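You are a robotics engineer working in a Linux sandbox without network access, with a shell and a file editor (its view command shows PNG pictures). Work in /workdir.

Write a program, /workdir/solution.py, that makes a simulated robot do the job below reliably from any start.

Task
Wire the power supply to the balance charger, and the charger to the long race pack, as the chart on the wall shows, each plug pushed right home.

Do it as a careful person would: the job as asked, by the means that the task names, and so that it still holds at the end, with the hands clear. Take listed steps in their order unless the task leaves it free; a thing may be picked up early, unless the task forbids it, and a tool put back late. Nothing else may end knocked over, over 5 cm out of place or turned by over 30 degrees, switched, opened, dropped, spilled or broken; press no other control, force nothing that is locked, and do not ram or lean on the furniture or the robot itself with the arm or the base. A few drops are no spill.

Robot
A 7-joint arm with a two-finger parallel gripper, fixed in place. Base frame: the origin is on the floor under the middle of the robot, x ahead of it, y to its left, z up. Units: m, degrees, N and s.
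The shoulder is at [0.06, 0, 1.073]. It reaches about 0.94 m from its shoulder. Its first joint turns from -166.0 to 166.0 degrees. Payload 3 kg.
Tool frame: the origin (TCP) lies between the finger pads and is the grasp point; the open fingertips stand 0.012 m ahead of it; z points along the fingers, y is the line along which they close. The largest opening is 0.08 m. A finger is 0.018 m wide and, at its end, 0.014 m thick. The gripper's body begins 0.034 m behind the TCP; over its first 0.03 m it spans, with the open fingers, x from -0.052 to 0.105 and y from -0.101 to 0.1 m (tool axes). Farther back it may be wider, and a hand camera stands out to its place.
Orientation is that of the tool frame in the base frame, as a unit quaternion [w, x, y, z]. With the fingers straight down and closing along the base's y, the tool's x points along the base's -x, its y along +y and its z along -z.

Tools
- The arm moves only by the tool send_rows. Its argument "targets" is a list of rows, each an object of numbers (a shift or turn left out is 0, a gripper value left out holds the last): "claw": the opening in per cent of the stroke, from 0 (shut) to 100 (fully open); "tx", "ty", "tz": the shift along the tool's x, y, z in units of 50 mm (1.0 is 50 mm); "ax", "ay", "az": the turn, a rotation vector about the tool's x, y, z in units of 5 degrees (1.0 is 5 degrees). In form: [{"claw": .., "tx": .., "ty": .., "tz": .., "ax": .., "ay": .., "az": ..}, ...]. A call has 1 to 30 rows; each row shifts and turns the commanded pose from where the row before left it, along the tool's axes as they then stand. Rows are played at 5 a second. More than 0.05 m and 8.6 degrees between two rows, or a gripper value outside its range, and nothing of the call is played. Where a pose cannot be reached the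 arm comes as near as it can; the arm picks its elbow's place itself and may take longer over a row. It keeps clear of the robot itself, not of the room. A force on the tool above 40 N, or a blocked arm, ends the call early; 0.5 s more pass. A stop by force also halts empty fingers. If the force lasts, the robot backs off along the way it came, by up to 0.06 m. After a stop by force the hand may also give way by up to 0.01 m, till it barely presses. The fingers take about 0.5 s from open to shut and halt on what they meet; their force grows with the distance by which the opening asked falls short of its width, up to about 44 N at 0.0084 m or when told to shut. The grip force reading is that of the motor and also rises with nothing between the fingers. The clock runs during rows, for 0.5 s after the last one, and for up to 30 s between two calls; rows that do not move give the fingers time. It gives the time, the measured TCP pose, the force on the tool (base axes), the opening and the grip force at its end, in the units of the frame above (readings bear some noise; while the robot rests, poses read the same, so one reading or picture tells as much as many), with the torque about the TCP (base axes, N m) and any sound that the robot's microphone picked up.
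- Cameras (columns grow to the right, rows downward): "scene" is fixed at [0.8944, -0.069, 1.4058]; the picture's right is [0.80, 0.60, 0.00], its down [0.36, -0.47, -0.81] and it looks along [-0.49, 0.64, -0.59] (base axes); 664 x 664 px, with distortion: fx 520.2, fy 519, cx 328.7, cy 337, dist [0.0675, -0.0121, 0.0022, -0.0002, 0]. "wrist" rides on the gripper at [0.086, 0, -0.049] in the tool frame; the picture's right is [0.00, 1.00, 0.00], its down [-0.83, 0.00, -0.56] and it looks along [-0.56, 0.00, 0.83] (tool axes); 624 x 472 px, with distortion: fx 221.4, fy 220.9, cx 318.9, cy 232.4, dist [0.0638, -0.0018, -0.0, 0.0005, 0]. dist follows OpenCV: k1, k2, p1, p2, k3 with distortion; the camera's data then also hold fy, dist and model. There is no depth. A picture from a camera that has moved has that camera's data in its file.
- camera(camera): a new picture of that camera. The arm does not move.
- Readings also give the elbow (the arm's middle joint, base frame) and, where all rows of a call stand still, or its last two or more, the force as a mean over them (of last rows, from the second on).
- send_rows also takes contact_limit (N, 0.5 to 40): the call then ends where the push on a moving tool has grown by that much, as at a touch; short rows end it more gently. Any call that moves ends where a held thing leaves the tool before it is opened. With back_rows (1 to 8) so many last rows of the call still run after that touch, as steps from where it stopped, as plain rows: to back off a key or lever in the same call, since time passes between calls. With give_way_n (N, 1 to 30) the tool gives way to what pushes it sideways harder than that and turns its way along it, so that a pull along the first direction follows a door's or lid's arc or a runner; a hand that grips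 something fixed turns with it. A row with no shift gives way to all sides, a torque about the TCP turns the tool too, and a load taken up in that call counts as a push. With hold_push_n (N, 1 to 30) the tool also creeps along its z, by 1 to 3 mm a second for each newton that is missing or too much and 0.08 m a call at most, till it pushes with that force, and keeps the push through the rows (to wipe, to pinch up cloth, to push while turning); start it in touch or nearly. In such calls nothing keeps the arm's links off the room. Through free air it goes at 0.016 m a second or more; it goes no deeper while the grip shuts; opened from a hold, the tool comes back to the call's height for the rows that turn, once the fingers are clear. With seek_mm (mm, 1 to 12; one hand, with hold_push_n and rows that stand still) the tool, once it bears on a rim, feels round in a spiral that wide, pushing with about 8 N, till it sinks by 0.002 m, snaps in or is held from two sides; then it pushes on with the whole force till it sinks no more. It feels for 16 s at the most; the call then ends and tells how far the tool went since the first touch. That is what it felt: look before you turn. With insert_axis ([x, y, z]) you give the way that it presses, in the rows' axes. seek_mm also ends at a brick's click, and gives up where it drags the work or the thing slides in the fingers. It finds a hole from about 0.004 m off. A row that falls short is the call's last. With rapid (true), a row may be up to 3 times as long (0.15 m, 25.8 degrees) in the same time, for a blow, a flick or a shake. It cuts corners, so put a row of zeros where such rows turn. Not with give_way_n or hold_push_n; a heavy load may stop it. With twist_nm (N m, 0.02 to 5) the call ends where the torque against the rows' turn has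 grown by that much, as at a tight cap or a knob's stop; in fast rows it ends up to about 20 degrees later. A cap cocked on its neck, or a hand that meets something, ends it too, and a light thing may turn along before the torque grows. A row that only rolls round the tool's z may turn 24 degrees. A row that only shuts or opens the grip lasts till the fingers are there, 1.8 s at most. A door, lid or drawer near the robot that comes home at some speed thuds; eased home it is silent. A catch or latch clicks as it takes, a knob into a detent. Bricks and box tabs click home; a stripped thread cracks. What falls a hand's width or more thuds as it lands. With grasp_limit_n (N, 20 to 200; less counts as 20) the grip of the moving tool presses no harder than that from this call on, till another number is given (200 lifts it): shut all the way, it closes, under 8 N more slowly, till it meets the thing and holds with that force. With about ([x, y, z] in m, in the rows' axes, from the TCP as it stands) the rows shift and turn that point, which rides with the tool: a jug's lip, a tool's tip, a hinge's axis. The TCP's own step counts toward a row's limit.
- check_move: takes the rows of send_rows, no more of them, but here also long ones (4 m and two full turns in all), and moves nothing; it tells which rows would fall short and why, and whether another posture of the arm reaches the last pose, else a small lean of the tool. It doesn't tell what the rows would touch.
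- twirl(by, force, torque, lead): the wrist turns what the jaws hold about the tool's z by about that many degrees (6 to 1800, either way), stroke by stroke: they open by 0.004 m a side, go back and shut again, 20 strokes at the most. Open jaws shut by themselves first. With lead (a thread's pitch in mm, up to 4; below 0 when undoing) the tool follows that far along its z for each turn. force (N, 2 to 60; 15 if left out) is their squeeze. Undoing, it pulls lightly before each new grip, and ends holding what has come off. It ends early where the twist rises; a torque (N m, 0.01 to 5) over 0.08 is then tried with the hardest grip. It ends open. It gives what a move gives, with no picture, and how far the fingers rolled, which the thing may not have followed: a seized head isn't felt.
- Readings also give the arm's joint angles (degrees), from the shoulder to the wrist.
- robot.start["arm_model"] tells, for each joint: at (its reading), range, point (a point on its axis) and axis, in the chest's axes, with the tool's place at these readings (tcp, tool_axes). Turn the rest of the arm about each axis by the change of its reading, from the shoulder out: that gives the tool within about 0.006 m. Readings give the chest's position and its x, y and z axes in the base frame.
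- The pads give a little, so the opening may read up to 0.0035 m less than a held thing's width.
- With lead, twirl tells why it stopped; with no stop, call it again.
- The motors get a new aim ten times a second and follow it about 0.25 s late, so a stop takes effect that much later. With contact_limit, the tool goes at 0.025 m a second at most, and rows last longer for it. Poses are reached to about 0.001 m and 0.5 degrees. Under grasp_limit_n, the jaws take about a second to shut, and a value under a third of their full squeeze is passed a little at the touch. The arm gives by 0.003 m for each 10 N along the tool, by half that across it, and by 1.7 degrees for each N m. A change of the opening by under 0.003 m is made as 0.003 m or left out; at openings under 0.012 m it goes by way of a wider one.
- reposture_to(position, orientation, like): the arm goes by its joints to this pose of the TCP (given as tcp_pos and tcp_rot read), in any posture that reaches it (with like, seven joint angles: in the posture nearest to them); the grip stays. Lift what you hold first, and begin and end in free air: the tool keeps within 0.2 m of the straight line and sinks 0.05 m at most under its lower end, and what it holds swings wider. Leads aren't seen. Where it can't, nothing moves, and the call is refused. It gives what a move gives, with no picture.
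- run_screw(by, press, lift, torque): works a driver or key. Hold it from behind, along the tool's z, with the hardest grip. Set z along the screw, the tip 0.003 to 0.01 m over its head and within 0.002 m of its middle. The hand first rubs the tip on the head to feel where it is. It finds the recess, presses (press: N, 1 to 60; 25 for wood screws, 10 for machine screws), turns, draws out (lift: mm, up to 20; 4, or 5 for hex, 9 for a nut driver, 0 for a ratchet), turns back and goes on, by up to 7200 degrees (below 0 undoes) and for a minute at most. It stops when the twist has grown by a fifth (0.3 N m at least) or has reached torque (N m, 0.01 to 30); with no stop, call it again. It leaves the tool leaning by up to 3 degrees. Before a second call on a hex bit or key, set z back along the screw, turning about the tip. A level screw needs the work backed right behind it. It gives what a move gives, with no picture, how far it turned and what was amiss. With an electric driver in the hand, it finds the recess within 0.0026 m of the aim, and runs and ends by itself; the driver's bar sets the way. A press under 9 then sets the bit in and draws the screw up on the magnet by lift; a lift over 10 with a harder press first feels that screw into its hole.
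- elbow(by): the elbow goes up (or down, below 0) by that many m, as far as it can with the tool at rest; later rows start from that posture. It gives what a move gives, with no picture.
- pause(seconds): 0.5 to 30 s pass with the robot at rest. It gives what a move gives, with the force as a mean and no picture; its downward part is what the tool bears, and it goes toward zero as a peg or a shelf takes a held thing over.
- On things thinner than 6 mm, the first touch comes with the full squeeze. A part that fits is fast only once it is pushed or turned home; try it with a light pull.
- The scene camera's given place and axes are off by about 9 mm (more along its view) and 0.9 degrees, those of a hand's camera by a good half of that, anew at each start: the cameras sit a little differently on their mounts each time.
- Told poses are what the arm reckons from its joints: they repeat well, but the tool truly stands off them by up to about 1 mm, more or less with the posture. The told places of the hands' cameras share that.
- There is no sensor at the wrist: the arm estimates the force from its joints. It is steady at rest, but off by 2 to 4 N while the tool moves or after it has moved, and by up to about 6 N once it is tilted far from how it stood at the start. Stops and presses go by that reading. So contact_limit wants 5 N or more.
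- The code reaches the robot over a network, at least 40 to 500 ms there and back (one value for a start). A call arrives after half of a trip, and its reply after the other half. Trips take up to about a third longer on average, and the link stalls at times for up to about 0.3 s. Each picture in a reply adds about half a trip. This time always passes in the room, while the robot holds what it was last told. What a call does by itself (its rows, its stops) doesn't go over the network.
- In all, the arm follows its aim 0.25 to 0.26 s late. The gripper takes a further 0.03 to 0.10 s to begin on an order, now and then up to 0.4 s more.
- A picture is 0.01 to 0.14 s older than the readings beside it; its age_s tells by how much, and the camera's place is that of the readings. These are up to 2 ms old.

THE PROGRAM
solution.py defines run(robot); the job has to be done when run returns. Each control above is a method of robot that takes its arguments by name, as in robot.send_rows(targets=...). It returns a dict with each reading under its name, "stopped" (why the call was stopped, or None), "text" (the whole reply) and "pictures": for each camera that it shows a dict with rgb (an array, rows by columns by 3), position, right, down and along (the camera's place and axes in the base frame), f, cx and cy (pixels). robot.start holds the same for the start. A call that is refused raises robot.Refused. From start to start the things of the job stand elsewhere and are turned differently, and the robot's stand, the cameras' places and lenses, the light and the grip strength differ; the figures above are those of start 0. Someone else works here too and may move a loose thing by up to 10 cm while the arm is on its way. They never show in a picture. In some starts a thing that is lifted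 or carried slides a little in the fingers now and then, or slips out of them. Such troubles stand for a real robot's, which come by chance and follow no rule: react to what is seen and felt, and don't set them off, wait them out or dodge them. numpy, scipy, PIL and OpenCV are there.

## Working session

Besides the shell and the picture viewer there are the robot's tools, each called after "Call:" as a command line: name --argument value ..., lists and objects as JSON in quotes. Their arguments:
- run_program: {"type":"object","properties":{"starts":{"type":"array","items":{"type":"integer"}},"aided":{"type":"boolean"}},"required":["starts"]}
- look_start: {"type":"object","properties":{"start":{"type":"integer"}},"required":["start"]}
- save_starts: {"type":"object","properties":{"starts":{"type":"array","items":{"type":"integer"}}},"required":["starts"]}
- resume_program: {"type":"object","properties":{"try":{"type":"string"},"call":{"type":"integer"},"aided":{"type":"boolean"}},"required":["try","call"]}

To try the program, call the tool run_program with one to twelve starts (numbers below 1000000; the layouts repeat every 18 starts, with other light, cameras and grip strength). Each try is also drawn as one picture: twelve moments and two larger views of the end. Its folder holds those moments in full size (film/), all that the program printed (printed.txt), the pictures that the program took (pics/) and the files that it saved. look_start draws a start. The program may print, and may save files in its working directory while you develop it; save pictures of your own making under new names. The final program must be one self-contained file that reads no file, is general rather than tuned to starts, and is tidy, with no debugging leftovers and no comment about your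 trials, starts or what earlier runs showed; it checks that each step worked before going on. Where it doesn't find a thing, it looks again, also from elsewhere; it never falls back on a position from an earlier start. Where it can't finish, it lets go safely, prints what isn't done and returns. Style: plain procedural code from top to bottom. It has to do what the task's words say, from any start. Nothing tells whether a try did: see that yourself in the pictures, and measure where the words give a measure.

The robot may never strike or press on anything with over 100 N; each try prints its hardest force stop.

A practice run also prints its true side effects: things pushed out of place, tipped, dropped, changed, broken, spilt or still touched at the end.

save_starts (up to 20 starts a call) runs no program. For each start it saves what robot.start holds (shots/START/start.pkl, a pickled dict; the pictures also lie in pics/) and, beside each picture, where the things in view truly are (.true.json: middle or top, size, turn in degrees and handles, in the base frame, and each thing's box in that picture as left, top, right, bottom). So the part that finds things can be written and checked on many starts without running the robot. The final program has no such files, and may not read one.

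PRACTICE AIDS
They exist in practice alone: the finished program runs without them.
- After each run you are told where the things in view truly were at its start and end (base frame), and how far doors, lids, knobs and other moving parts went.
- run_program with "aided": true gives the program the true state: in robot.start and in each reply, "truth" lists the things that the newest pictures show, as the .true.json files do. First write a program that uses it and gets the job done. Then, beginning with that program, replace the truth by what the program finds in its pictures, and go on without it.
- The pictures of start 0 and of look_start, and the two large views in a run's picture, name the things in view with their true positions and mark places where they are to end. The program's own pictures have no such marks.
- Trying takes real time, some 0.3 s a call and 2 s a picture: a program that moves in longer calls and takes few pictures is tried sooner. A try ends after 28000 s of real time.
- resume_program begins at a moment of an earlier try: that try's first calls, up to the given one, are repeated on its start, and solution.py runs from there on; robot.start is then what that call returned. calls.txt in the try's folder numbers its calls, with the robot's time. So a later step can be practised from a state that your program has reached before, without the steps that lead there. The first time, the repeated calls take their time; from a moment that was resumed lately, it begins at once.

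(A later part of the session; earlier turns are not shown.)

View /workdir/my/scene0.png

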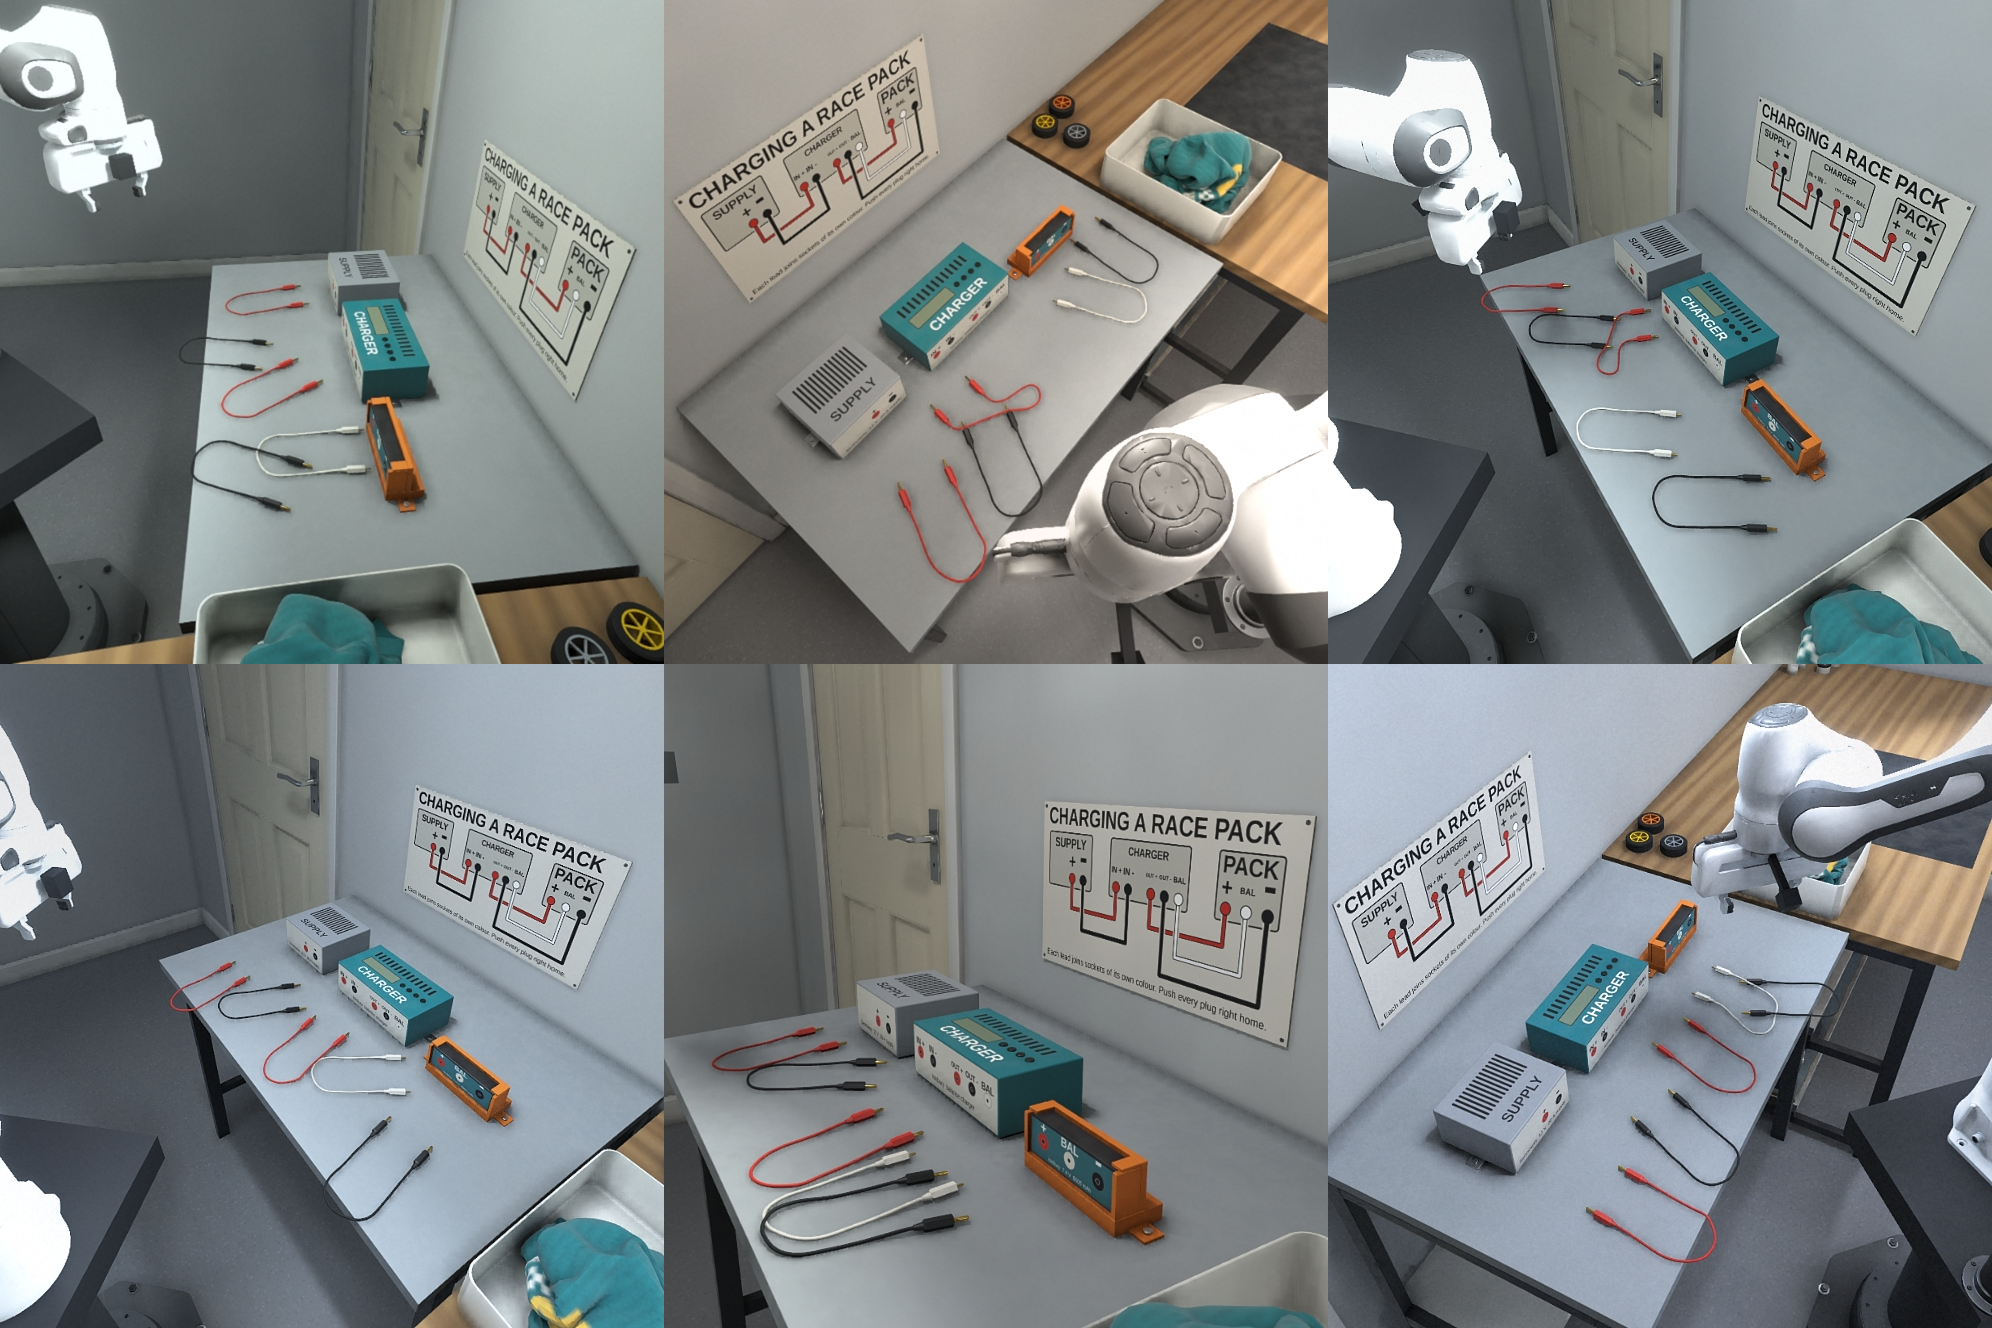

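View /workdir/my/scene1.png

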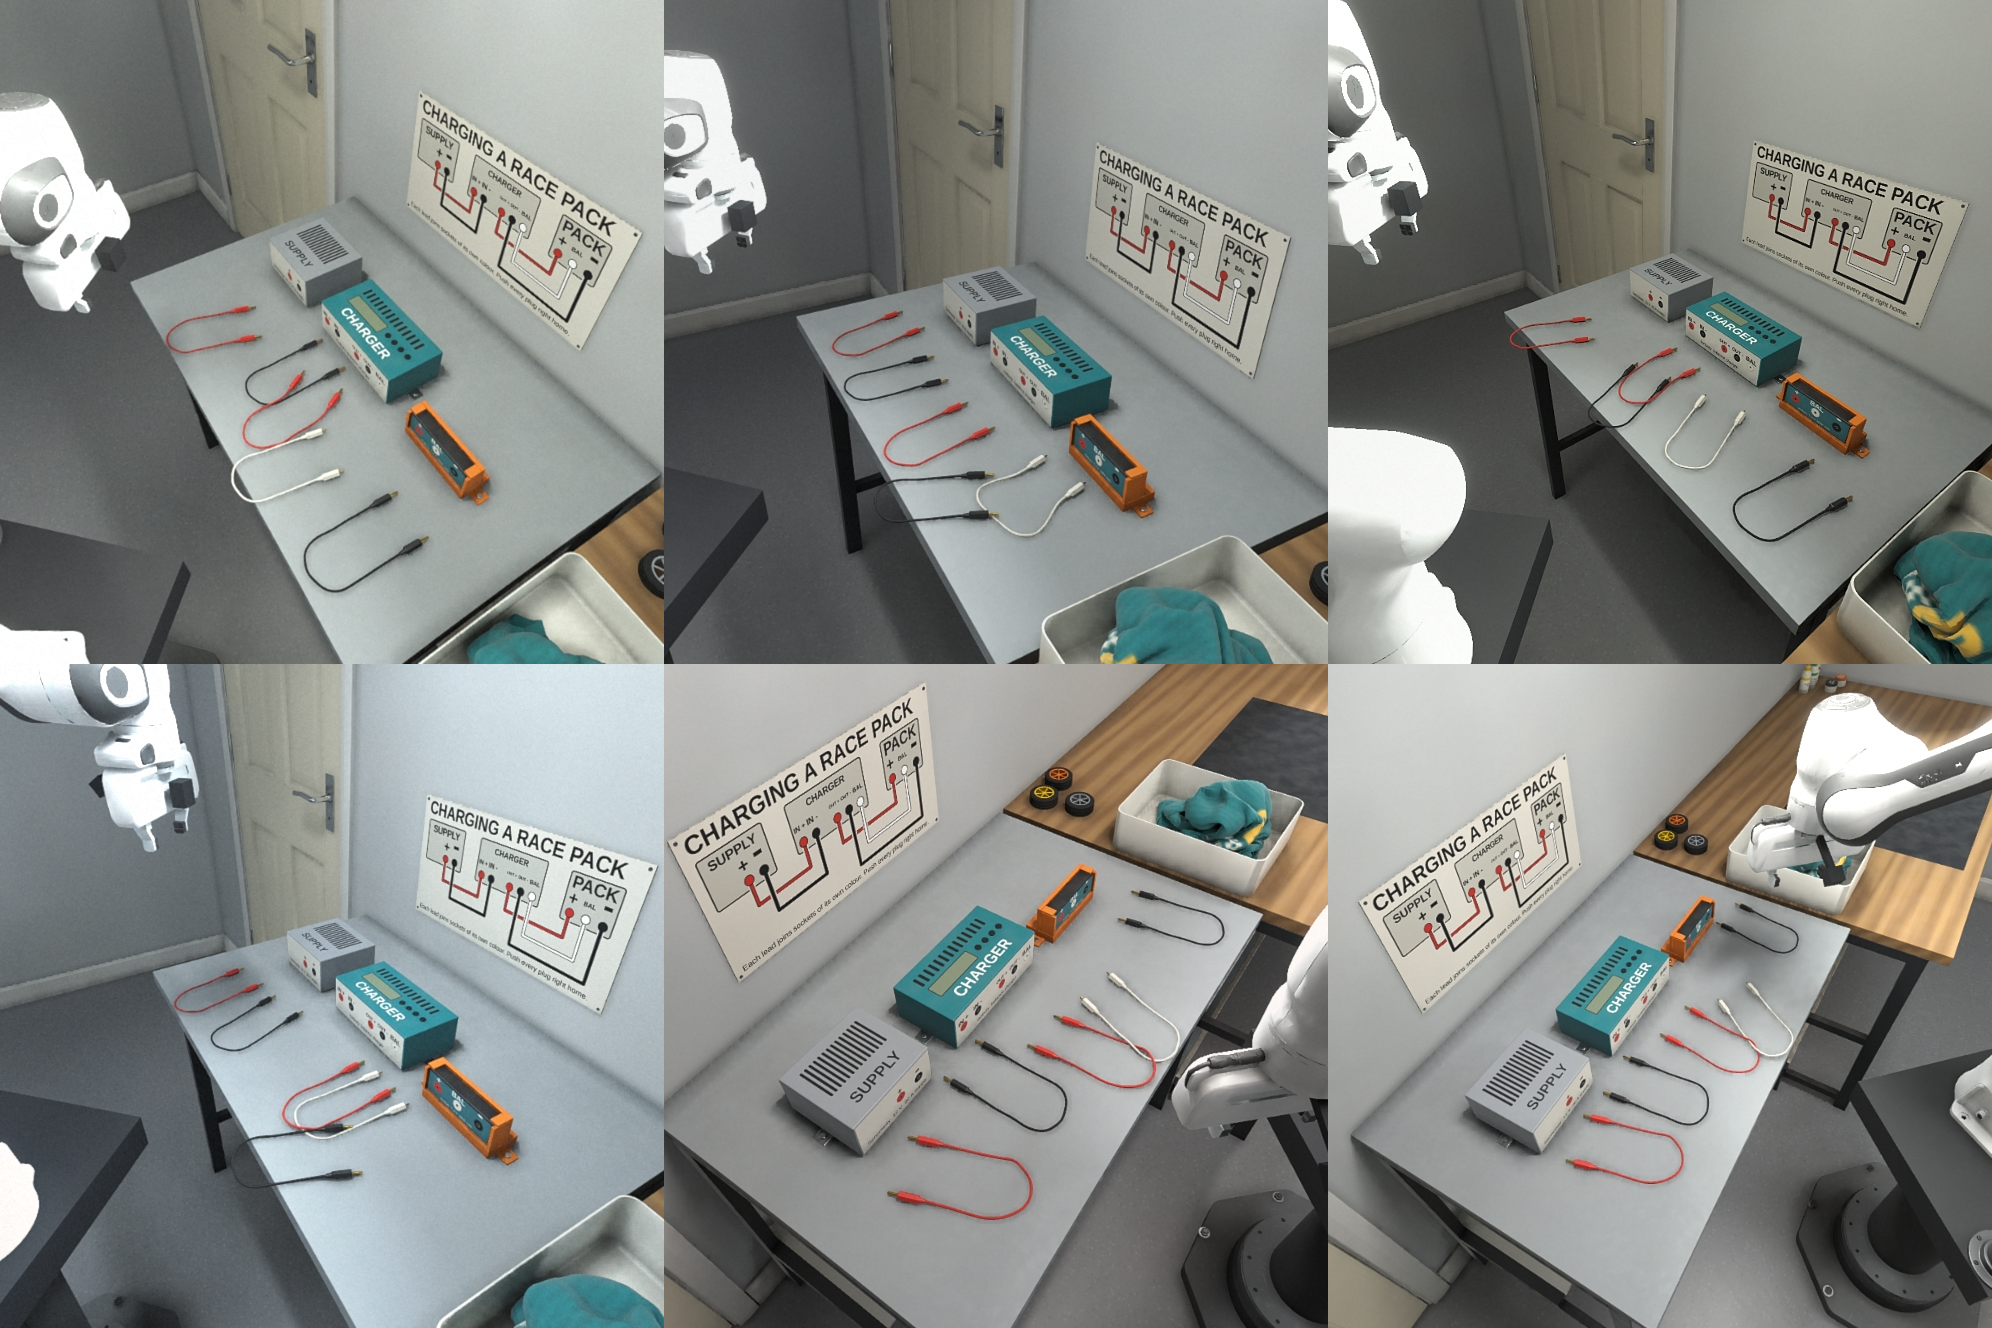

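View /workdir/my/scene2.png

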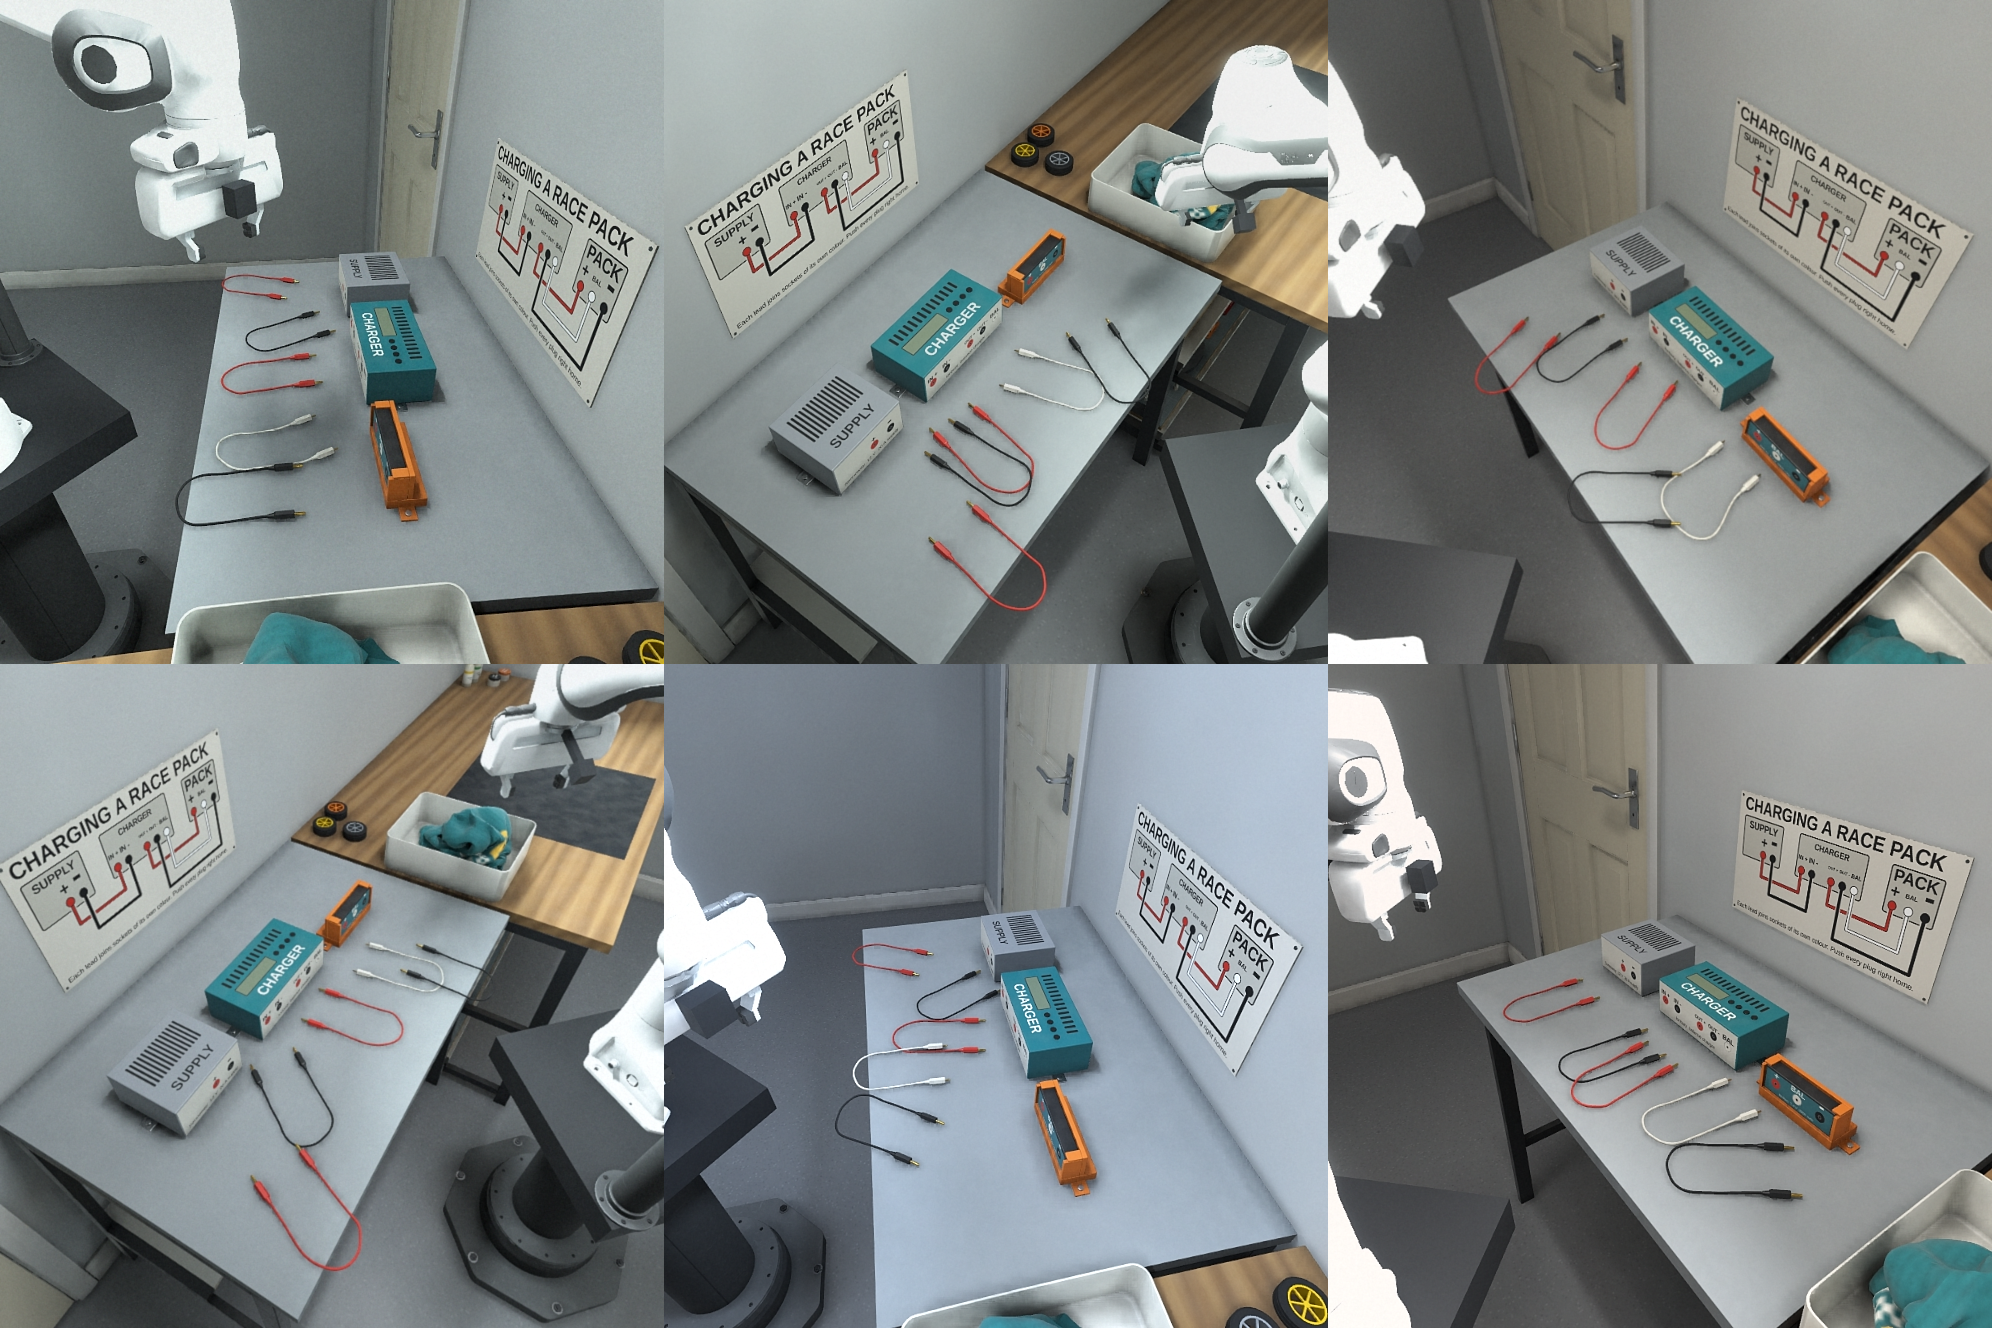

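```bash
cd /workdir; python3 -c "
import pickle, json, numpy as np
from PIL import Image
for i in range(18):
    d=pickle.load(open(f'shots/{i}/start.pkl','rb'))
    t=json.load(open(f'shots/{i}/pics/000_scene.true.json'))['things']
    s=d['pictures']['scene'];w=d['pictures']['wrist']
    print(i,d['tcp_pos'],d['tcp_rot'],'chest',d['chest position'],'cam',s['position'],s['f'],s['rgb'].shape,'w',w['f'],w['rgb'].shape)
    print('   ',[(x['name'][:3],x['centre'],x['yaw'],x['tilt']) for x in t if 'plug' in x['name']], set(x['name'] for x in t if 'lead' not in x['name']))
d=pickle.load(open('shots/4/start.pkl','rb'))
im=Image.fromarray(d['pictures']['scene']['rgb']).crop((30,290,530,610)).resize((1500,960),Image.LANCZOS); im.save('my/z.png')
"
```

```text
0 [0.0324, 0.4305, 1.0491] [0.0, 0.001, 1.0, 0.0] chest [-0.0001, -0.0001, 1.0729] cam [ 0.8944 -0.069   1.4058] 520.2 (664, 664, 3) w 221.4 (472, 624, 3)
    [('red', [0.158, 0.759, 0.755], -37.0, 90), ('red', [0.226, 0.708, 0.755], -37.0, 90), ('bla', [0.261, 0.544, 0.755], -62.0, 90), ('bla', [0.3, 0.47, 0.755], -62.0, 90), ('red', [0.347, 0.528, 0.755], -16.0, 90), ('red', [0.428, 0.505, 0.755], -16.0, 90), ('whi', [0.554, 0.453, 0.755], -48.0, 90), ('whi', [0.61, 0.391, 0.755], -48.0, 90), ('bla', [0.528, 0.343, 0.756], -74.0, 88), ('bla', [0.552, 0.262, 0.755], -74.0, 90)] set()
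1 [-0.1349, 0.446, 1.0896] [0.0, 0.0, 1.0, 0.0] chest [-0.0001, 0.0001, 1.073] cam [-0.2257  0.5552  1.7077] 555.1 (664, 664, 3) w 221.4 (472, 624, 3)
    [('red', [0.035, 0.697, 0.755], -67.0, 90), ('red', [0.068, 0.62, 0.755], -67.0, 90), ('bla', [0.134, 0.586, 0.755], -73.0, 90), ('bla', [0.159, 0.505, 0.755], -73.0, 90), ('red', [0.174, 0.634, 0.755], -51.0, 90), ('red', [0.227, 0.569, 0.755], -51.0, 90), ('whi', [0.39, 0.381, 0.755], -24.0, 90), ('whi', [0.466, 0.346, 0.755], -24.0, 90), ('bla', [0.534, 0.326, 0.755], -48.0, 90), ('bla', [0.59, 0.263, 0.755], -48.0, 90)] set()
2 [0.136, 0.4096, 1.0257] [0.0, 0.0, 1.0, 0.001] chest [-0.0001, 0.0001, 1.0729] cam [ 0.5795 -0.2323  1.5352] 542.5 (664, 664, 3) w 221.4 (472, 624, 3)
    [('red', [0.116, 0.655, 0.755], -76.0, 90), ('red', [0.136, 0.573, 0.755], -76.0, 90), ('bla', [0.262, 0.578, 0.755], -83.0, 90), ('bla', [0.272, 0.495, 0.755], -83.0, 90), ('red', [0.318, 0.617, 0.755], -64.0, 90), ('red', [0.355, 0.541, 0.755], -64.0, 90), ('whi', [0.447, 0.363, 0.755], -82.0, 90), ('whi', [0.459, 0.28, 0.755], -82.0, 90), ('bla', [0.612, 0.273, 0.755], -77.0, 90), ('bla', [0.63, 0.191, 0.755], -77.0, 90)] set()
3 [-0.0443, 0.4045, 1.0327] [0.0, 0.0, 1.0, 0.0] chest [0.0001, 0.0, 1.0729] cam [ 0.5257 -0.2395  1.449 ] 493.6 (664, 664, 3) w 221.4 (472, 624, 3)
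    [('red', [0.127, 0.688, 0.755], -33.0, 90), ('red', [0.179, 0.637, 0.755], -32.0, 90), ('bla', [0.294, 0.637, 0.755], -69.0, 90), ('bla', [0.324, 0.558, 0.755], -69.0, 90), ('red', [0.36, 0.525, 0.755], -26.0, 90), ('red', [0.435, 0.487, 0.756], -30.0, 89), ('whi', [0.545, 0.452, 0.755], -81.0, 90), ('whi', [0.558, 0.369, 0.755], -81.0, 90), ('bla', [0.534, 0.293, 0.755], -34.0, 90), ('bla', [0.604, 0.247, 0.755], -33.0, 90)] set()
4 [0.297, 0.4546, 1.0998] [0.0, 0.0, 1.0, 0.0] chest [0.0, -0.0002, 1.0729] cam [ 0.1946 -0.5603  1.1631] 741.2 (664, 664, 3) w 221.4 (472, 624, 3)
    [('red', [0.516, 0.566, 0.755], -83.0, 90), ('red', [0.526, 0.482, 0.755], -83.0, 90), ('bla', [0.55, 0.388, 0.755], -122.0, 90), ('bla', [0.506, 0.316, 0.755], -122.0, 90), ('red', [0.484, 0.232, 0.755], -79.0, 90), ('red', [0.5, 0.149, 0.755], -79.0, 90), ('whi', [0.474, 0.112, 0.755], -90.0, 90), ('whi', [0.489, 0.028, 0.755], -87.0, 90), ('bla', [0.483, 0.062, 0.755], -102.0, 90), ('bla', [0.463, -0.02, 0.755], -103.0, 90)] set()
5 [0.3473, 0.3387, 1.0825] [0.0, 0.0, 1.0, 0.0] chest [-0.0, 0.0003, 1.073] cam [-0.4796  0.7916  1.8025] 773.9 (664, 664, 3) w 221.4 (472, 624, 3)
    [('red', [0.102, 0.665, 0.755], -51.0, 90), ('red', [0.155, 0.6, 0.755], -51.0, 90), ('bla', [0.236, 0.559, 0.755], -66.0, 90), ('bla', [0.27, 0.482, 0.755], -66.0, 90), ('red', [0.38, 0.474, 0.755], -62.0, 90), ('red', [0.42, 0.4, 0.755], -62.0, 90), ('whi', [0.483, 0.361, 0.755], -48.0, 90), ('whi', [0.539, 0.298, 0.755], -48.0, 90), ('bla', [0.41, 0.283, 0.755], -19.0, 90), ('bla', [0.49, 0.255, 0.755], -19.0, 90)] set()
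6 [-0.0291, 0.4967, 1.0278] [0.0, 0.001, 1.0, 0.0] chest [-0.0, -0.0002, 1.0729] cam [ 0.4556 -0.0508  1.6244] 566.0 (664, 664, 3) w 221.4 (472, 624, 3)
    [('red', [0.089, 0.729, 0.755], -63.0, 90), ('red', [0.127, 0.655, 0.755], -63.0, 90), ('bla', [0.253, 0.668, 0.755], -45.0, 90), ('bla', [0.313, 0.608, 0.755], -45.0, 90), ('red', [0.247, 0.577, 0.755], -18.0, 90), ('red', [0.327, 0.551, 0.755], -18.0, 90), ('whi', [0.31, 0.469, 0.755], -56.0, 90), ('whi', [0.357, 0.399, 0.755], -56.0, 90), ('bla', [0.45, 0.377, 0.755], -47.0, 90), ('bla', [0.507, 0.315, 0.755], -47.0, 90)] set()
7 [0.0612, 0.3686, 1.0693] [0.0, 0.0, 1.0, 0.0] chest [-0.0001, -0.0003, 1.073] cam [ 0.7381 -0.4796  1.5605] 723.9 (664, 664, 3) w 221.4 (472, 624, 3)
    [('red', [0.151, 0.752, 0.755], -34.0, 90), ('red', [0.22, 0.704, 0.755], -34.0, 90), ('bla', [0.274, 0.614, 0.755], -50.0, 90), ('bla', [0.327, 0.549, 0.755], -50.0, 90), ('red', [0.388, 0.491, 0.755], -37.0, 90), ('red', [0.455, 0.44, 0.755], -37.0, 90), ('whi', [0.561, 0.399, 0.755], -30.0, 90), ('whi', [0.634, 0.357, 0.755], -30.0, 90), ('bla', [0.481, 0.338, 0.755], -69.0, 90), ('bla', [0.512, 0.259, 0.755], -69.0, 90)] set()
8 [-0.0776, 0.3855, 1.1175] [-0.001, 0.001, 1.0, -0.001] chest [0.0001, -0.0001, 1.073] cam [ 0.3833 -0.241   1.4526] 507.9 (664, 664, 3) w 221.4 (472, 624, 3)
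    [('red', [0.081, 0.744, 0.755], -71.0, 90), ('red', [0.108, 0.664, 0.755], -71.0, 90), ('bla', [0.23, 0.579, 0.755], -26.0, 90), ('bla', [0.305, 0.543, 0.755], -26.0, 90), ('red', [0.301, 0.648, 0.755], -49.0, 90), ('red', [0.357, 0.585, 0.755], -49.0, 90), ('whi', [0.382, 0.502, 0.755], -24.0, 90), ('whi', [0.458, 0.467, 0.755], -24.0, 90), ('bla', [0.565, 0.368, 0.755], -53.0, 90), ('bla', [0.615, 0.301, 0.755], -53.0, 90)] set()
9 [0.1453, 0.4729, 1.1255] [0.0, 0.0, 1.0, 0.0] chest [0.0001, 0.0001, 1.0731] cam [ 0.6151 -0.2825  1.3859] 512.1 (664, 664, 3) w 221.4 (472, 624, 3)
    [('red', [0.142, 0.655, 0.755], -37.0, 90), ('red', [0.209, 0.604, 0.755], -37.0, 90), ('bla', [0.255, 0.564, 0.755], -29.0, 90), ('bla', [0.329, 0.524, 0.755], -29.0, 90), ('red', [0.479, 0.406, 0.755], -39.0, 90), ('red', [0.544, 0.353, 0.755], -39.0, 90), ('whi', [0.515, 0.389, 0.755], -49.0, 90), ('whi', [0.57, 0.326, 0.755], -49.0, 90), ('bla', [0.485, 0.261, 0.755], -68.0, 89), ('bla', [0.516, 0.182, 0.755], -68.0, 90)] set()
10 [-0.0296, 0.4069, 1.0228] [0.0, 0.001, 1.0, 0.0] chest [0.0001, -0.0002, 1.0731] cam [-0.2888  0.7232  1.5995] 637.3 (664, 664, 3) w 221.4 (472, 624, 3)
    [('red', [0.07, 0.787, 0.755], -24.0, 90), ('red', [0.147, 0.753, 0.755], -24.0, 90), ('bla', [0.231, 0.693, 0.755], -44.0, 90), ('bla', [0.291, 0.634, 0.755], -44.0, 90), ('red', [0.268, 0.552, 0.755], -39.0, 90), ('red', [0.317, 0.496, 0.755], -36.0, 90), ('whi', [0.344, 0.452, 0.755], -64.0, 90), ('whi', [0.39, 0.392, 0.755], -63.0, 90), ('bla', [0.519, 0.323, 0.755], -35.0, 90), ('bla', [0.588, 0.274, 0.755], -35.0, 90)] set()
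11 [0.4383, 0.266, 1.0218] [0.0, 0.0, 1.0, 0.0] chest [-0.0002, -0.0002, 1.0729] cam [-0.2366  0.7144  1.6087] 540.2 (664, 664, 3) w 221.4 (472, 624, 3)
    [('red', [0.14, 0.745, 0.755], -30.0, 90), ('red', [0.213, 0.702, 0.755], -30.0, 90), ('bla', [0.246, 0.661, 0.755], -39.0, 90), ('bla', [0.312, 0.608, 0.755], -39.0, 90), ('red', [0.341, 0.528, 0.755], -49.0, 90), ('red', [0.394, 0.462, 0.755], -52.0, 90), ('whi', [0.393, 0.4, 0.755], -78.0, 90), ('whi', [0.421, 0.325, 0.755], -76.0, 90), ('bla', [0.614, 0.315, 0.755], -52.0, 90), ('bla', [0.666, 0.249, 0.755], -52.0, 90)] {'teal club t-shirt'}
12 [0.358, 0.3269, 1.0939] [0.002, -0.002, 1.0, -0.001] chest [-0.0, 0.0001, 1.0729] cam [ 0.8678 -0.0623  1.3826] 493.3 (664, 664, 3) w 221.4 (472, 624, 3)
    [('red', [0.074, 0.732, 0.755], -68.0, 90), ('red', [0.106, 0.654, 0.755], -68.0, 90), ('bla', [0.216, 0.647, 0.755], -25.0, 90), ('bla', [0.292, 0.612, 0.755], -25.0, 90), ('red', [0.312, 0.522, 0.755], -41.0, 90), ('red', [0.376, 0.467, 0.755], -41.0, 90), ('whi', [0.431, 0.39, 0.755], -23.0, 90), ('whi', [0.508, 0.357, 0.755], -23.0, 90), ('bla', [0.48, 0.296, 0.755], -45.0, 90), ('bla', [0.539, 0.237, 0.755], -45.0, 90)] set()
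13 [0.394, 0.115, 1.0341] [-0.001, 0.0, 1.0, 0.0] chest [0.0, 0.0001, 1.0731] cam [-0.487   0.6108  1.9021] 788.3 (664, 664, 3) w 221.4 (472, 624, 3)
    [('red', [0.026, 0.62, 0.755], -52.0, 90), ('red', [0.077, 0.554, 0.755], -52.0, 90), ('bla', [0.181, 0.609, 0.755], -46.0, 90), ('bla', [0.239, 0.562, 0.755], -45.0, 90), ('red', [0.223, 0.6, 0.755], -57.0, 90), ('red', [0.264, 0.526, 0.755], -52.0, 90), ('whi', [0.302, 0.462, 0.755], -29.0, 90), ('whi', [0.376, 0.422, 0.755], -29.0, 90), ('bla', [0.39, 0.328, 0.755], -73.0, 89), ('bla', [0.411, 0.247, 0.755], -75.0, 90)] {'teal club t-shirt'}
14 [0.0109, 0.4103, 1.128] [-0.001, 0.0, 1.0, -0.001] chest [-0.0002, -0.0001, 1.0728] cam [ 0.4202 -0.0449  1.6227] 550.3 (664, 664, 3) w 221.4 (472, 624, 3)
    [('red', [0.027, 0.671, 0.755], -23.0, 90), ('red', [0.105, 0.639, 0.755], -23.0, 90), ('bla', [0.177, 0.709, 0.755], -44.0, 90), ('bla', [0.238, 0.65, 0.755], -44.0, 90), ('red', [0.282, 0.589, 0.755], -23.0, 90), ('red', [0.36, 0.556, 0.755], -23.0, 90), ('whi', [0.455, 0.446, 0.755], -40.0, 90), ('whi', [0.519, 0.392, 0.755], -40.0, 90), ('bla', [0.377, 0.382, 0.755], -84.0, 90), ('bla', [0.386, 0.298, 0.755], -84.0, 90)] set()
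15 [0.3865, 0.138, 1.1173] [0.0, 0.0, 1.0, 0.0] chest [0.0001, 0.0001, 1.073] cam [-0.335   0.6941  1.5867] 540.5 (664, 664, 3) w 221.4 (472, 624, 3)
    [('red', [-0.008, 0.703, 0.755], -68.0, 90), ('red', [0.024, 0.625, 0.755], -68.0, 90), ('bla', [0.191, 0.673, 0.755], -79.0, 90), ('bla', [0.208, 0.59, 0.755], -79.0, 90), ('red', [0.276, 0.548, 0.755], -39.0, 90), ('red', [0.342, 0.496, 0.755], -39.0, 90), ('whi', [0.375, 0.417, 0.755], -36.0, 90), ('whi', [0.442, 0.367, 0.755], -36.0, 90), ('bla', [0.347, 0.32, 0.756], -45.0, 88), ('bla', [0.408, 0.262, 0.755], -45.0, 90)] {'teal club t-shirt'}
16 [0.4023, 0.0821, 1.1246] [0.001, 0.002, 1.0, 0.0] chest [-0.0, 0.0001, 1.0729] cam [ 0.8311 -0.0773  1.5037] 504.2 (664, 664, 3) w 221.4 (472, 624, 3)
    [('red', [0.155, 0.69, 0.755], -75.0, 90), ('red', [0.177, 0.609, 0.755], -75.0, 90), ('bla', [0.3, 0.687, 0.755], -21.0, 90), ('bla', [0.378, 0.657, 0.755], -21.0, 90), ('red', [0.392, 0.561, 0.755], -57.0, 90), ('red', [0.438, 0.491, 0.755], -56.0, 90), ('whi', [0.371, 0.459, 0.756], -50.0, 88), ('whi', [0.428, 0.392, 0.755], -50.0, 90), ('bla', [0.469, 0.318, 0.755], -81.0, 90), ('bla', [0.482, 0.235, 0.755], -81.0, 90)] set()
17 [-0.0371, 0.437, 1.0478] [-0.002, -0.001, 1.0, -0.001] chest [0.0001, 0.0001, 1.0729] cam [ 0.4479 -0.2596  1.4111] 581.2 (664, 664, 3) w 221.4 (472, 624, 3)
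    [('red', [0.095, 0.758, 0.755], -50.0, 90), ('red', [0.149, 0.694, 0.755], -50.0, 90), ('bla', [0.266, 0.602, 0.755], -56.0, 90), ('bla', [0.313, 0.532, 0.755], -54.0, 90), ('red', [0.277, 0.561, 0.755], -41.0, 90), ('red', [0.34, 0.505, 0.755], -41.0, 90), ('whi', [0.435, 0.486, 0.755], -53.0, 90), ('whi', [0.485, 0.418, 0.755], -55.0, 90), ('bla', [0.528, 0.358, 0.755], -85.0, 90), ('bla', [0.536, 0.274, 0.755], -84.0, 90)] set()
```

View /workdir/my/z.png

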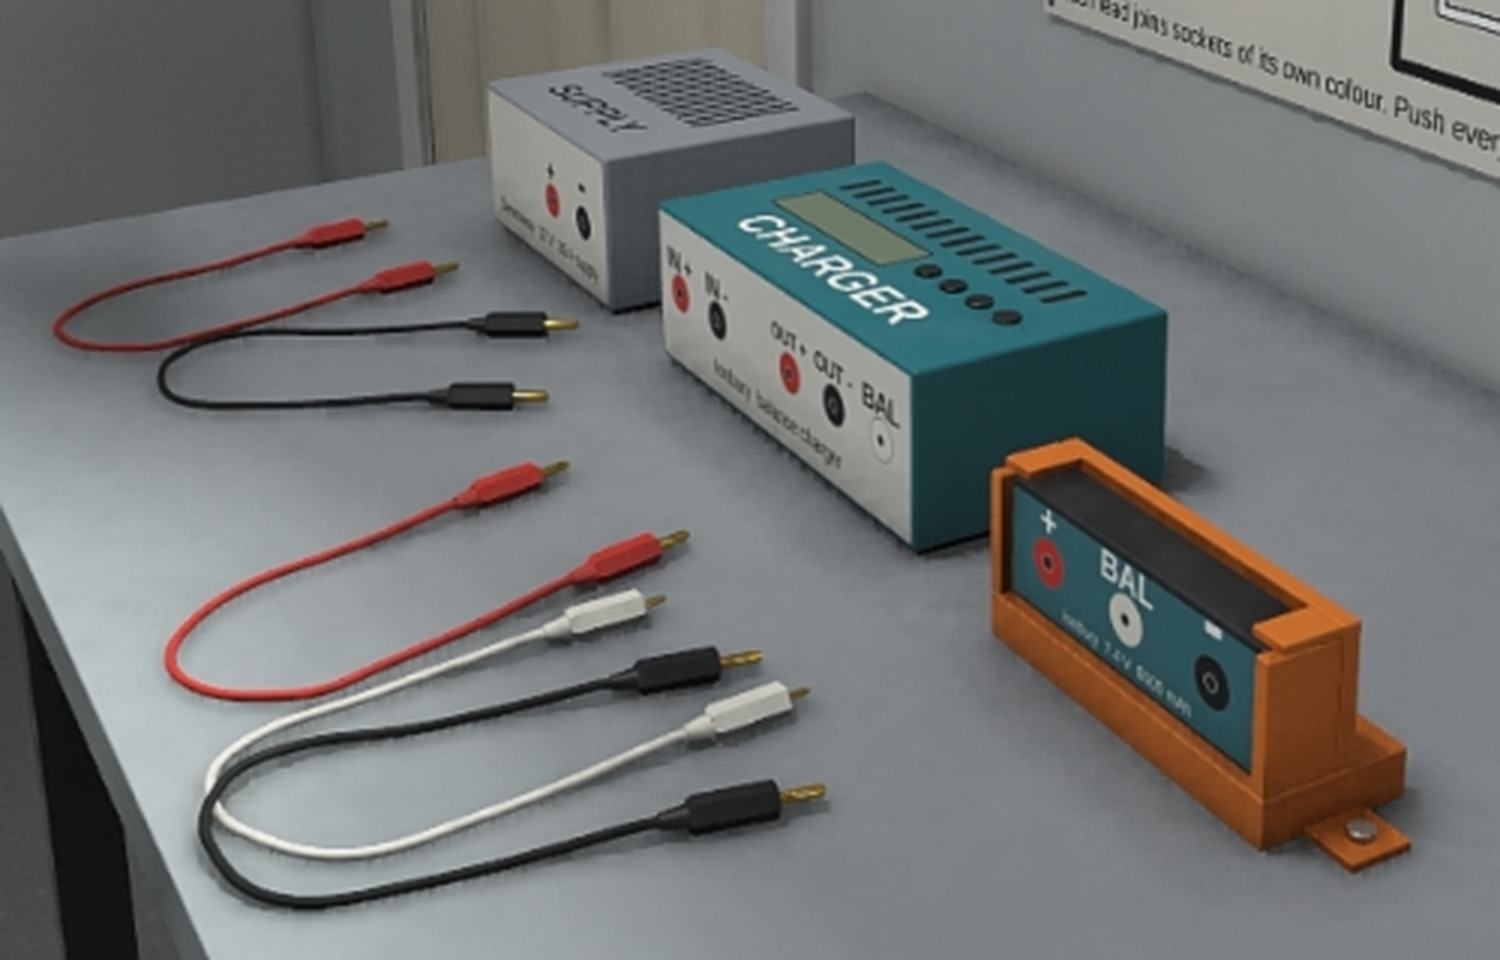

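```bash
cd /workdir; cat > my/geo.py <<'EOF'
import numpy as np, cv2, pickle
def rays(p, uv):
    K=np.array([[p['f'],0,p['cx']],[0,p['fy'],p['cy']],[0,0,1.]])
    n=cv2.undistortPoints(np.asarray(uv,float).reshape(-1,1,2),K,np.asarray(p['dist'],float)).reshape(-1,2)
    R=np.array([p['right'],p['down'],p['along']]).T
    return np.c_[n,np.ones(len(n))]@R.T
def onz(p,uv,z):
    r=rays(p,uv); o=np.asarray(p['position'])
    return o+r*((z-o[2])/r[:,2])[:,None]
EOF
python3 -c "
import sys; sys.path.insert(0,'my')
from geo import *
p=pickle.load(open('shots/4/start.pkl','rb'))['pictures']['scene']
f=lambda u,v:(30+u/3,290+v/3)
print(onz(p,[f(915,548),f(665,365),f(612,308),f(1262,848),f(995,640)],0.75))
for z in (0.81,0.82,0.83): print(onz(p,[f(912,375),f(660,205),f(608,160),f(1168,312)],z))
"
cat > solution.py <<'EOF'
import numpy as np, pickle, time
from scipy.spatial.transform import Rotation as Rot

def pose(r):
    w,x,y,z=r['tcp_rot']
    return np.array(r['tcp_pos']), Rot.from_quat([x,y,z,w]).as_matrix()
def hand(yaw,tilt=0):
    a=np.radians(yaw)
    R=np.array([[-np.cos(a),-np.sin(a),0],[-np.sin(a),np.cos(a),0],[0,0,-1]]).T
    return R@Rot.from_rotvec([0,-np.radians(tilt),0]).as_matrix()
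def rows(p0,R0,p1,R1,step=0.03,turn=7):
    rv=Rot.from_matrix(R0.T@R1).as_rotvec()
    n=max(1,int(np.ceil(max(np.linalg.norm(p1-p0)/step,np.degrees(np.linalg.norm(rv))/turn))))
    out=[]
    for i in range(n):
        R=R0@Rot.from_rotvec(rv*i/n).as_matrix()
        t=R.T@(p1-p0)/n/0.05; a=np.degrees(rv)/n/5
        out.append(dict(tx=t[0],ty=t[1],tz=t[2],ax=a[0],ay=a[1],az=a[2]))
    return out
def run(robot):
    last=robot.start
    log=[]
    def go(p,R,claw=None):
        nonlocal last
        rs=rows(*pose(last),np.array(p),R)
        if claw is not None: rs[0]['claw']=claw
        t=time.time()
        for i in range(0,len(rs),30):
            last=robot.send_rows(targets=rs[i:i+30])
        q,Q=pose(last)
        print('go',p,'err',(q-p).round(4),np.degrees(Rot.from_matrix(Q.T@R).as_rotvec()).round(2),list(last['pictures']),last['stopped'],time.time()-t)
        print(last['text'])
        t=time.time()
        r=robot.camera(camera='wrist')
        print(list(r),time.time()-t)
        log.append(r)
    go([0.5,0.25,1.05],hand(0,0))
    go([0.5,0.25,1.0],hand(0,-30))
    go([0.55,0.25,0.9],hand(0,-30))
    go([0.55,0.25,0.83],hand(0,0))
    go([0.55,0.25,0.83],hand(30,0))
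    go([0.55,0.25,0.83],hand(-30,0))
    go([0.55,0.25,0.80],hand(0,0),15)
    go([0.55,0.45,0.83],hand(0,0),100)
    go([0.55,0.05,0.83],hand(0,0))
    go([0.50,0.05,0.80],hand(0,0))
    go([0.50,0.05,0.85],hand(0,-40))
    pickle.dump(log,open('log.pkl','wb'))
EOF
```

```text
[[ 0.58801757  0.09440396  0.75      ]
 [ 0.57834823  0.30067569  0.75      ]
 [ 0.58503193  0.37623989  0.75      ]
 [ 0.58284346 -0.11799473  0.75      ]
 [ 0.57798821  0.02257618  0.75      ]]
[[0.60081811 0.11831218 0.81      ]
 [0.5988729  0.34627321 0.81      ]
 [0.60459004 0.42040415 0.81      ]
 [0.72495942 0.11946656 0.81      ]]
[[0.58931378 0.09909348 0.82      ]
 [0.58742366 0.32059852 0.82      ]
 [0.59297889 0.39263003 0.82      ]
 [0.70993933 0.10021517 0.82      ]]
[[0.57780944 0.07987478 0.83      ]
 [0.57597441 0.29492383 0.83      ]
 [0.58136773 0.36485591 0.83      ]
 [0.69491924 0.08096378 0.83      ]]
```

```bash
cd /workdir; sed -i 's/\[0.55,/[0.535,/' solution.py
```

```text
(no output)
```

Call:
run_program --starts '[4]' --aided true

```text
start 4: the program ran to its end; ended at 31 s after 22 calls; force stops 0; side effects: none; picture: runs/003_start4/film.png
truly, at the start (base frame, m): red charging lead middle [0.416, 0.511, 0.753]; red lead plug middle [0.516, 0.566, 0.755], turned -83.0 degrees; red lead plug middle [0.526, 0.482, 0.755], turned -83.0 degrees; black charging lead middle [0.438, 0.408, 0.753]; black lead plug middle [0.55, 0.388, 0.755], turned -122.0 degrees; black lead plug middle [0.506, 0.316, 0.755], turned -122.0 degrees; red charging lead middle [0.388, 0.17, 0.753]; red lead plug middle [0.484, 0.232, 0.755], turned -79.0 degrees; red lead plug middle [0.5, 0.149, 0.755], turned -79.0 degrees; white charging lead middle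 [0.379, 0.066, 0.753]; white lead plug middle [0.474, 0.112, 0.755], turned -90.0 degrees; white lead plug middle [0.489, 0.028, 0.755], turned -87.0 degrees; black charging lead middle [0.37, 0.044, 0.753]; black lead plug middle [0.483, 0.062, 0.755], turned -102.0 degrees; black lead plug middle [0.463, -0.02, 0.755], turned -103.0 degrees
truly, at the end (base frame, m): red charging lead middle [0.416, 0.511, 0.753]; red lead plug middle [0.516, 0.566, 0.755], turned -83.0 degrees; red lead plug middle [0.526, 0.482, 0.755], turned -83.0 degrees; black charging lead middle [0.438, 0.408, 0.753]; black lead plug middle [0.55, 0.388, 0.755], turned -122.0 degrees; black lead plug middle [0.506, 0.316, 0.755], turned -122.0 degrees; red charging lead middle [0.388, 0.17, 0.753]; red lead plug middle [0.484, 0.232, 0.755], turned -79.0 degrees; red lead plug middle [0.5, 0.149, 0.755], turned -79.0 degrees; white charging lead middle [0.379, 0.066, 0.753]; white lead plug middle [0.474, 0.112, 0.755], turned -90.0 degrees; white lead plug middle [0.489, 0.028, 0.755], turned -87.0 degrees; black charging lead middle [0.37, 0.044, 0.753]; black lead plug middle [0.483, 0.062, 0.755], turned -102.0 degrees; black lead plug middle [0.463, -0.02, 0.755], turned -103.0 degrees; laundry basket middle [0.485, -0.385, 0.795], turned 0.0 degrees
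s: [[1.0, 0.0, 0.0], [0.0, 1.0, 0.0], [0.0, 0.0, 1.0]]
['stopped', 'text', 'taken', 'truth', 'pictures'] 1.296687364578247
go [0.535, 0.45, 0.83] err [ 0.0007 -0.0002  0.0013] [ 0.11  0.23 -0.46] [] None 1.1300461292266846
time_s: 21.1
tcp_pos: [0.5357, 0.4498, 0.8313]
tcp_rot: [0.002, 0.004, 1.0, 0.001]
force: [-0.3, -1.7, 0.0]
moment: [0.26, -0.18, -0.08]
grip_width: 0.0801
grip_force: 0.0
joint angles: [59.6, 38.3, -17.5, 102.6, 16.2, 41.4, 33.9]
elbow: [0.2119, 0.2089, 1.2719]
joints allow a turn about the tool's z of: [100.0, -280.0]
chest position: [0.0, -0.0002, 1.0729]
chest axes: [[1.0, 0.0, 0.0], [0.0, 1.0, 0.0], [0.0, 0.0, 1.0]]
['stopped', 'text', 'taken', 'truth', 'pictures'] 1.5941731929779053
go [0.535, 0.05, 0.83] err [ 0.0008 -0.0009 -0.0009] [ 0.23 -0.23 -0.11] [] None 2.1657097339630127
time_s: 25.4
tcp_pos: [0.5358, 0.0491, 0.8291]
tcp_rot: [-0.002, 0.001, 1.0, 0.002]
force: [-0.6, -0.5, 0.1]
moment: [0.07, -0.05, 0.06]
grip_width: 0.0801
grip_force: 0.1
joint angles: [33.1, 17.1, -24.8, 140.8, 17.7, 24.8, -6.8]
elbow: [0.217, 0.061, 1.3531]
joints allow a turn about the tool's z of: [160.0, -260.0]
chest position: [0.0, -0.0002, 1.0729]
chest axes: [[1.0, 0.0, 0.0], [0.0, 1.0, 0.0], [0.0, 0.0, 1.0]]
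['stopped', 'text', 'taken', 'truth', 'pictures'] 1.2290759086608887
go [0.5, 0.05, 0.8] err [-0.0001 -0.0009  0.0002] [-0.23  0.23  0.46] [] None 0.6882200241088867
time_s: 27.3
tcp_pos: [0.4999, 0.0491, 0.8002]
tcp_rot: [0.002, -0.004, 1.0, -0.002]
force: [-1.7, -0.8, 0.9]
moment: [0.2, -0.23, 0.0]
grip_width: 0.0801
grip_force: 0.0
joint angles: [31.9, 18.0, -21.4, 146.7, 21.5, 17.4, -9.5]
elbow: [0.2208, 0.065, 1.35]
joints allow a turn about the tool's z of: [160.0, -260.0]
chest position: [0.0, -0.0002, 1.0729]
chest axes: [[1.0, 0.0, 0.0], [0.0, 1.0, 0.0], [0.0, 0.0, 1.0]]
['stopped', 'text', 'taken', 'truth', 'pictures'] 1.6112651824951172
go [0.5, 0.05, 0.85] err [-0.0003  0.0011  0.0003] [ 0.15 -0.5  -0.07] [] None 1.1885175704956055
time_s: 30.0
tcp_pos: [0.4997, 0.0511, 0.8503]
tcp_rot: [-0.346, 0.001, 0.938, 0.001]
force: [-2.3, -1.0, 0.8]
moment: [-0.09, -0.17, -0.1]
grip_width: 0.0801
grip_force: 0.1
joint angles: [29.9, 28.6, -25.9, 116.7, 14.0, 79.0, -5.4]
elbow: [0.266, 0.0759, 1.315]
joints allow a turn about the tool's z of: [160.0, -220.0]
chest position: [-0.0001, -0.0002, 1.0729]
chest axes: [[1.0, 0.0, 0.0001], [0.0, 1.0, 0.0], [-0.0001, 0.0, 1.0]]
['stopped', 'text', 'taken', 'truth', 'pictures'] 1.2632646560668945
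```

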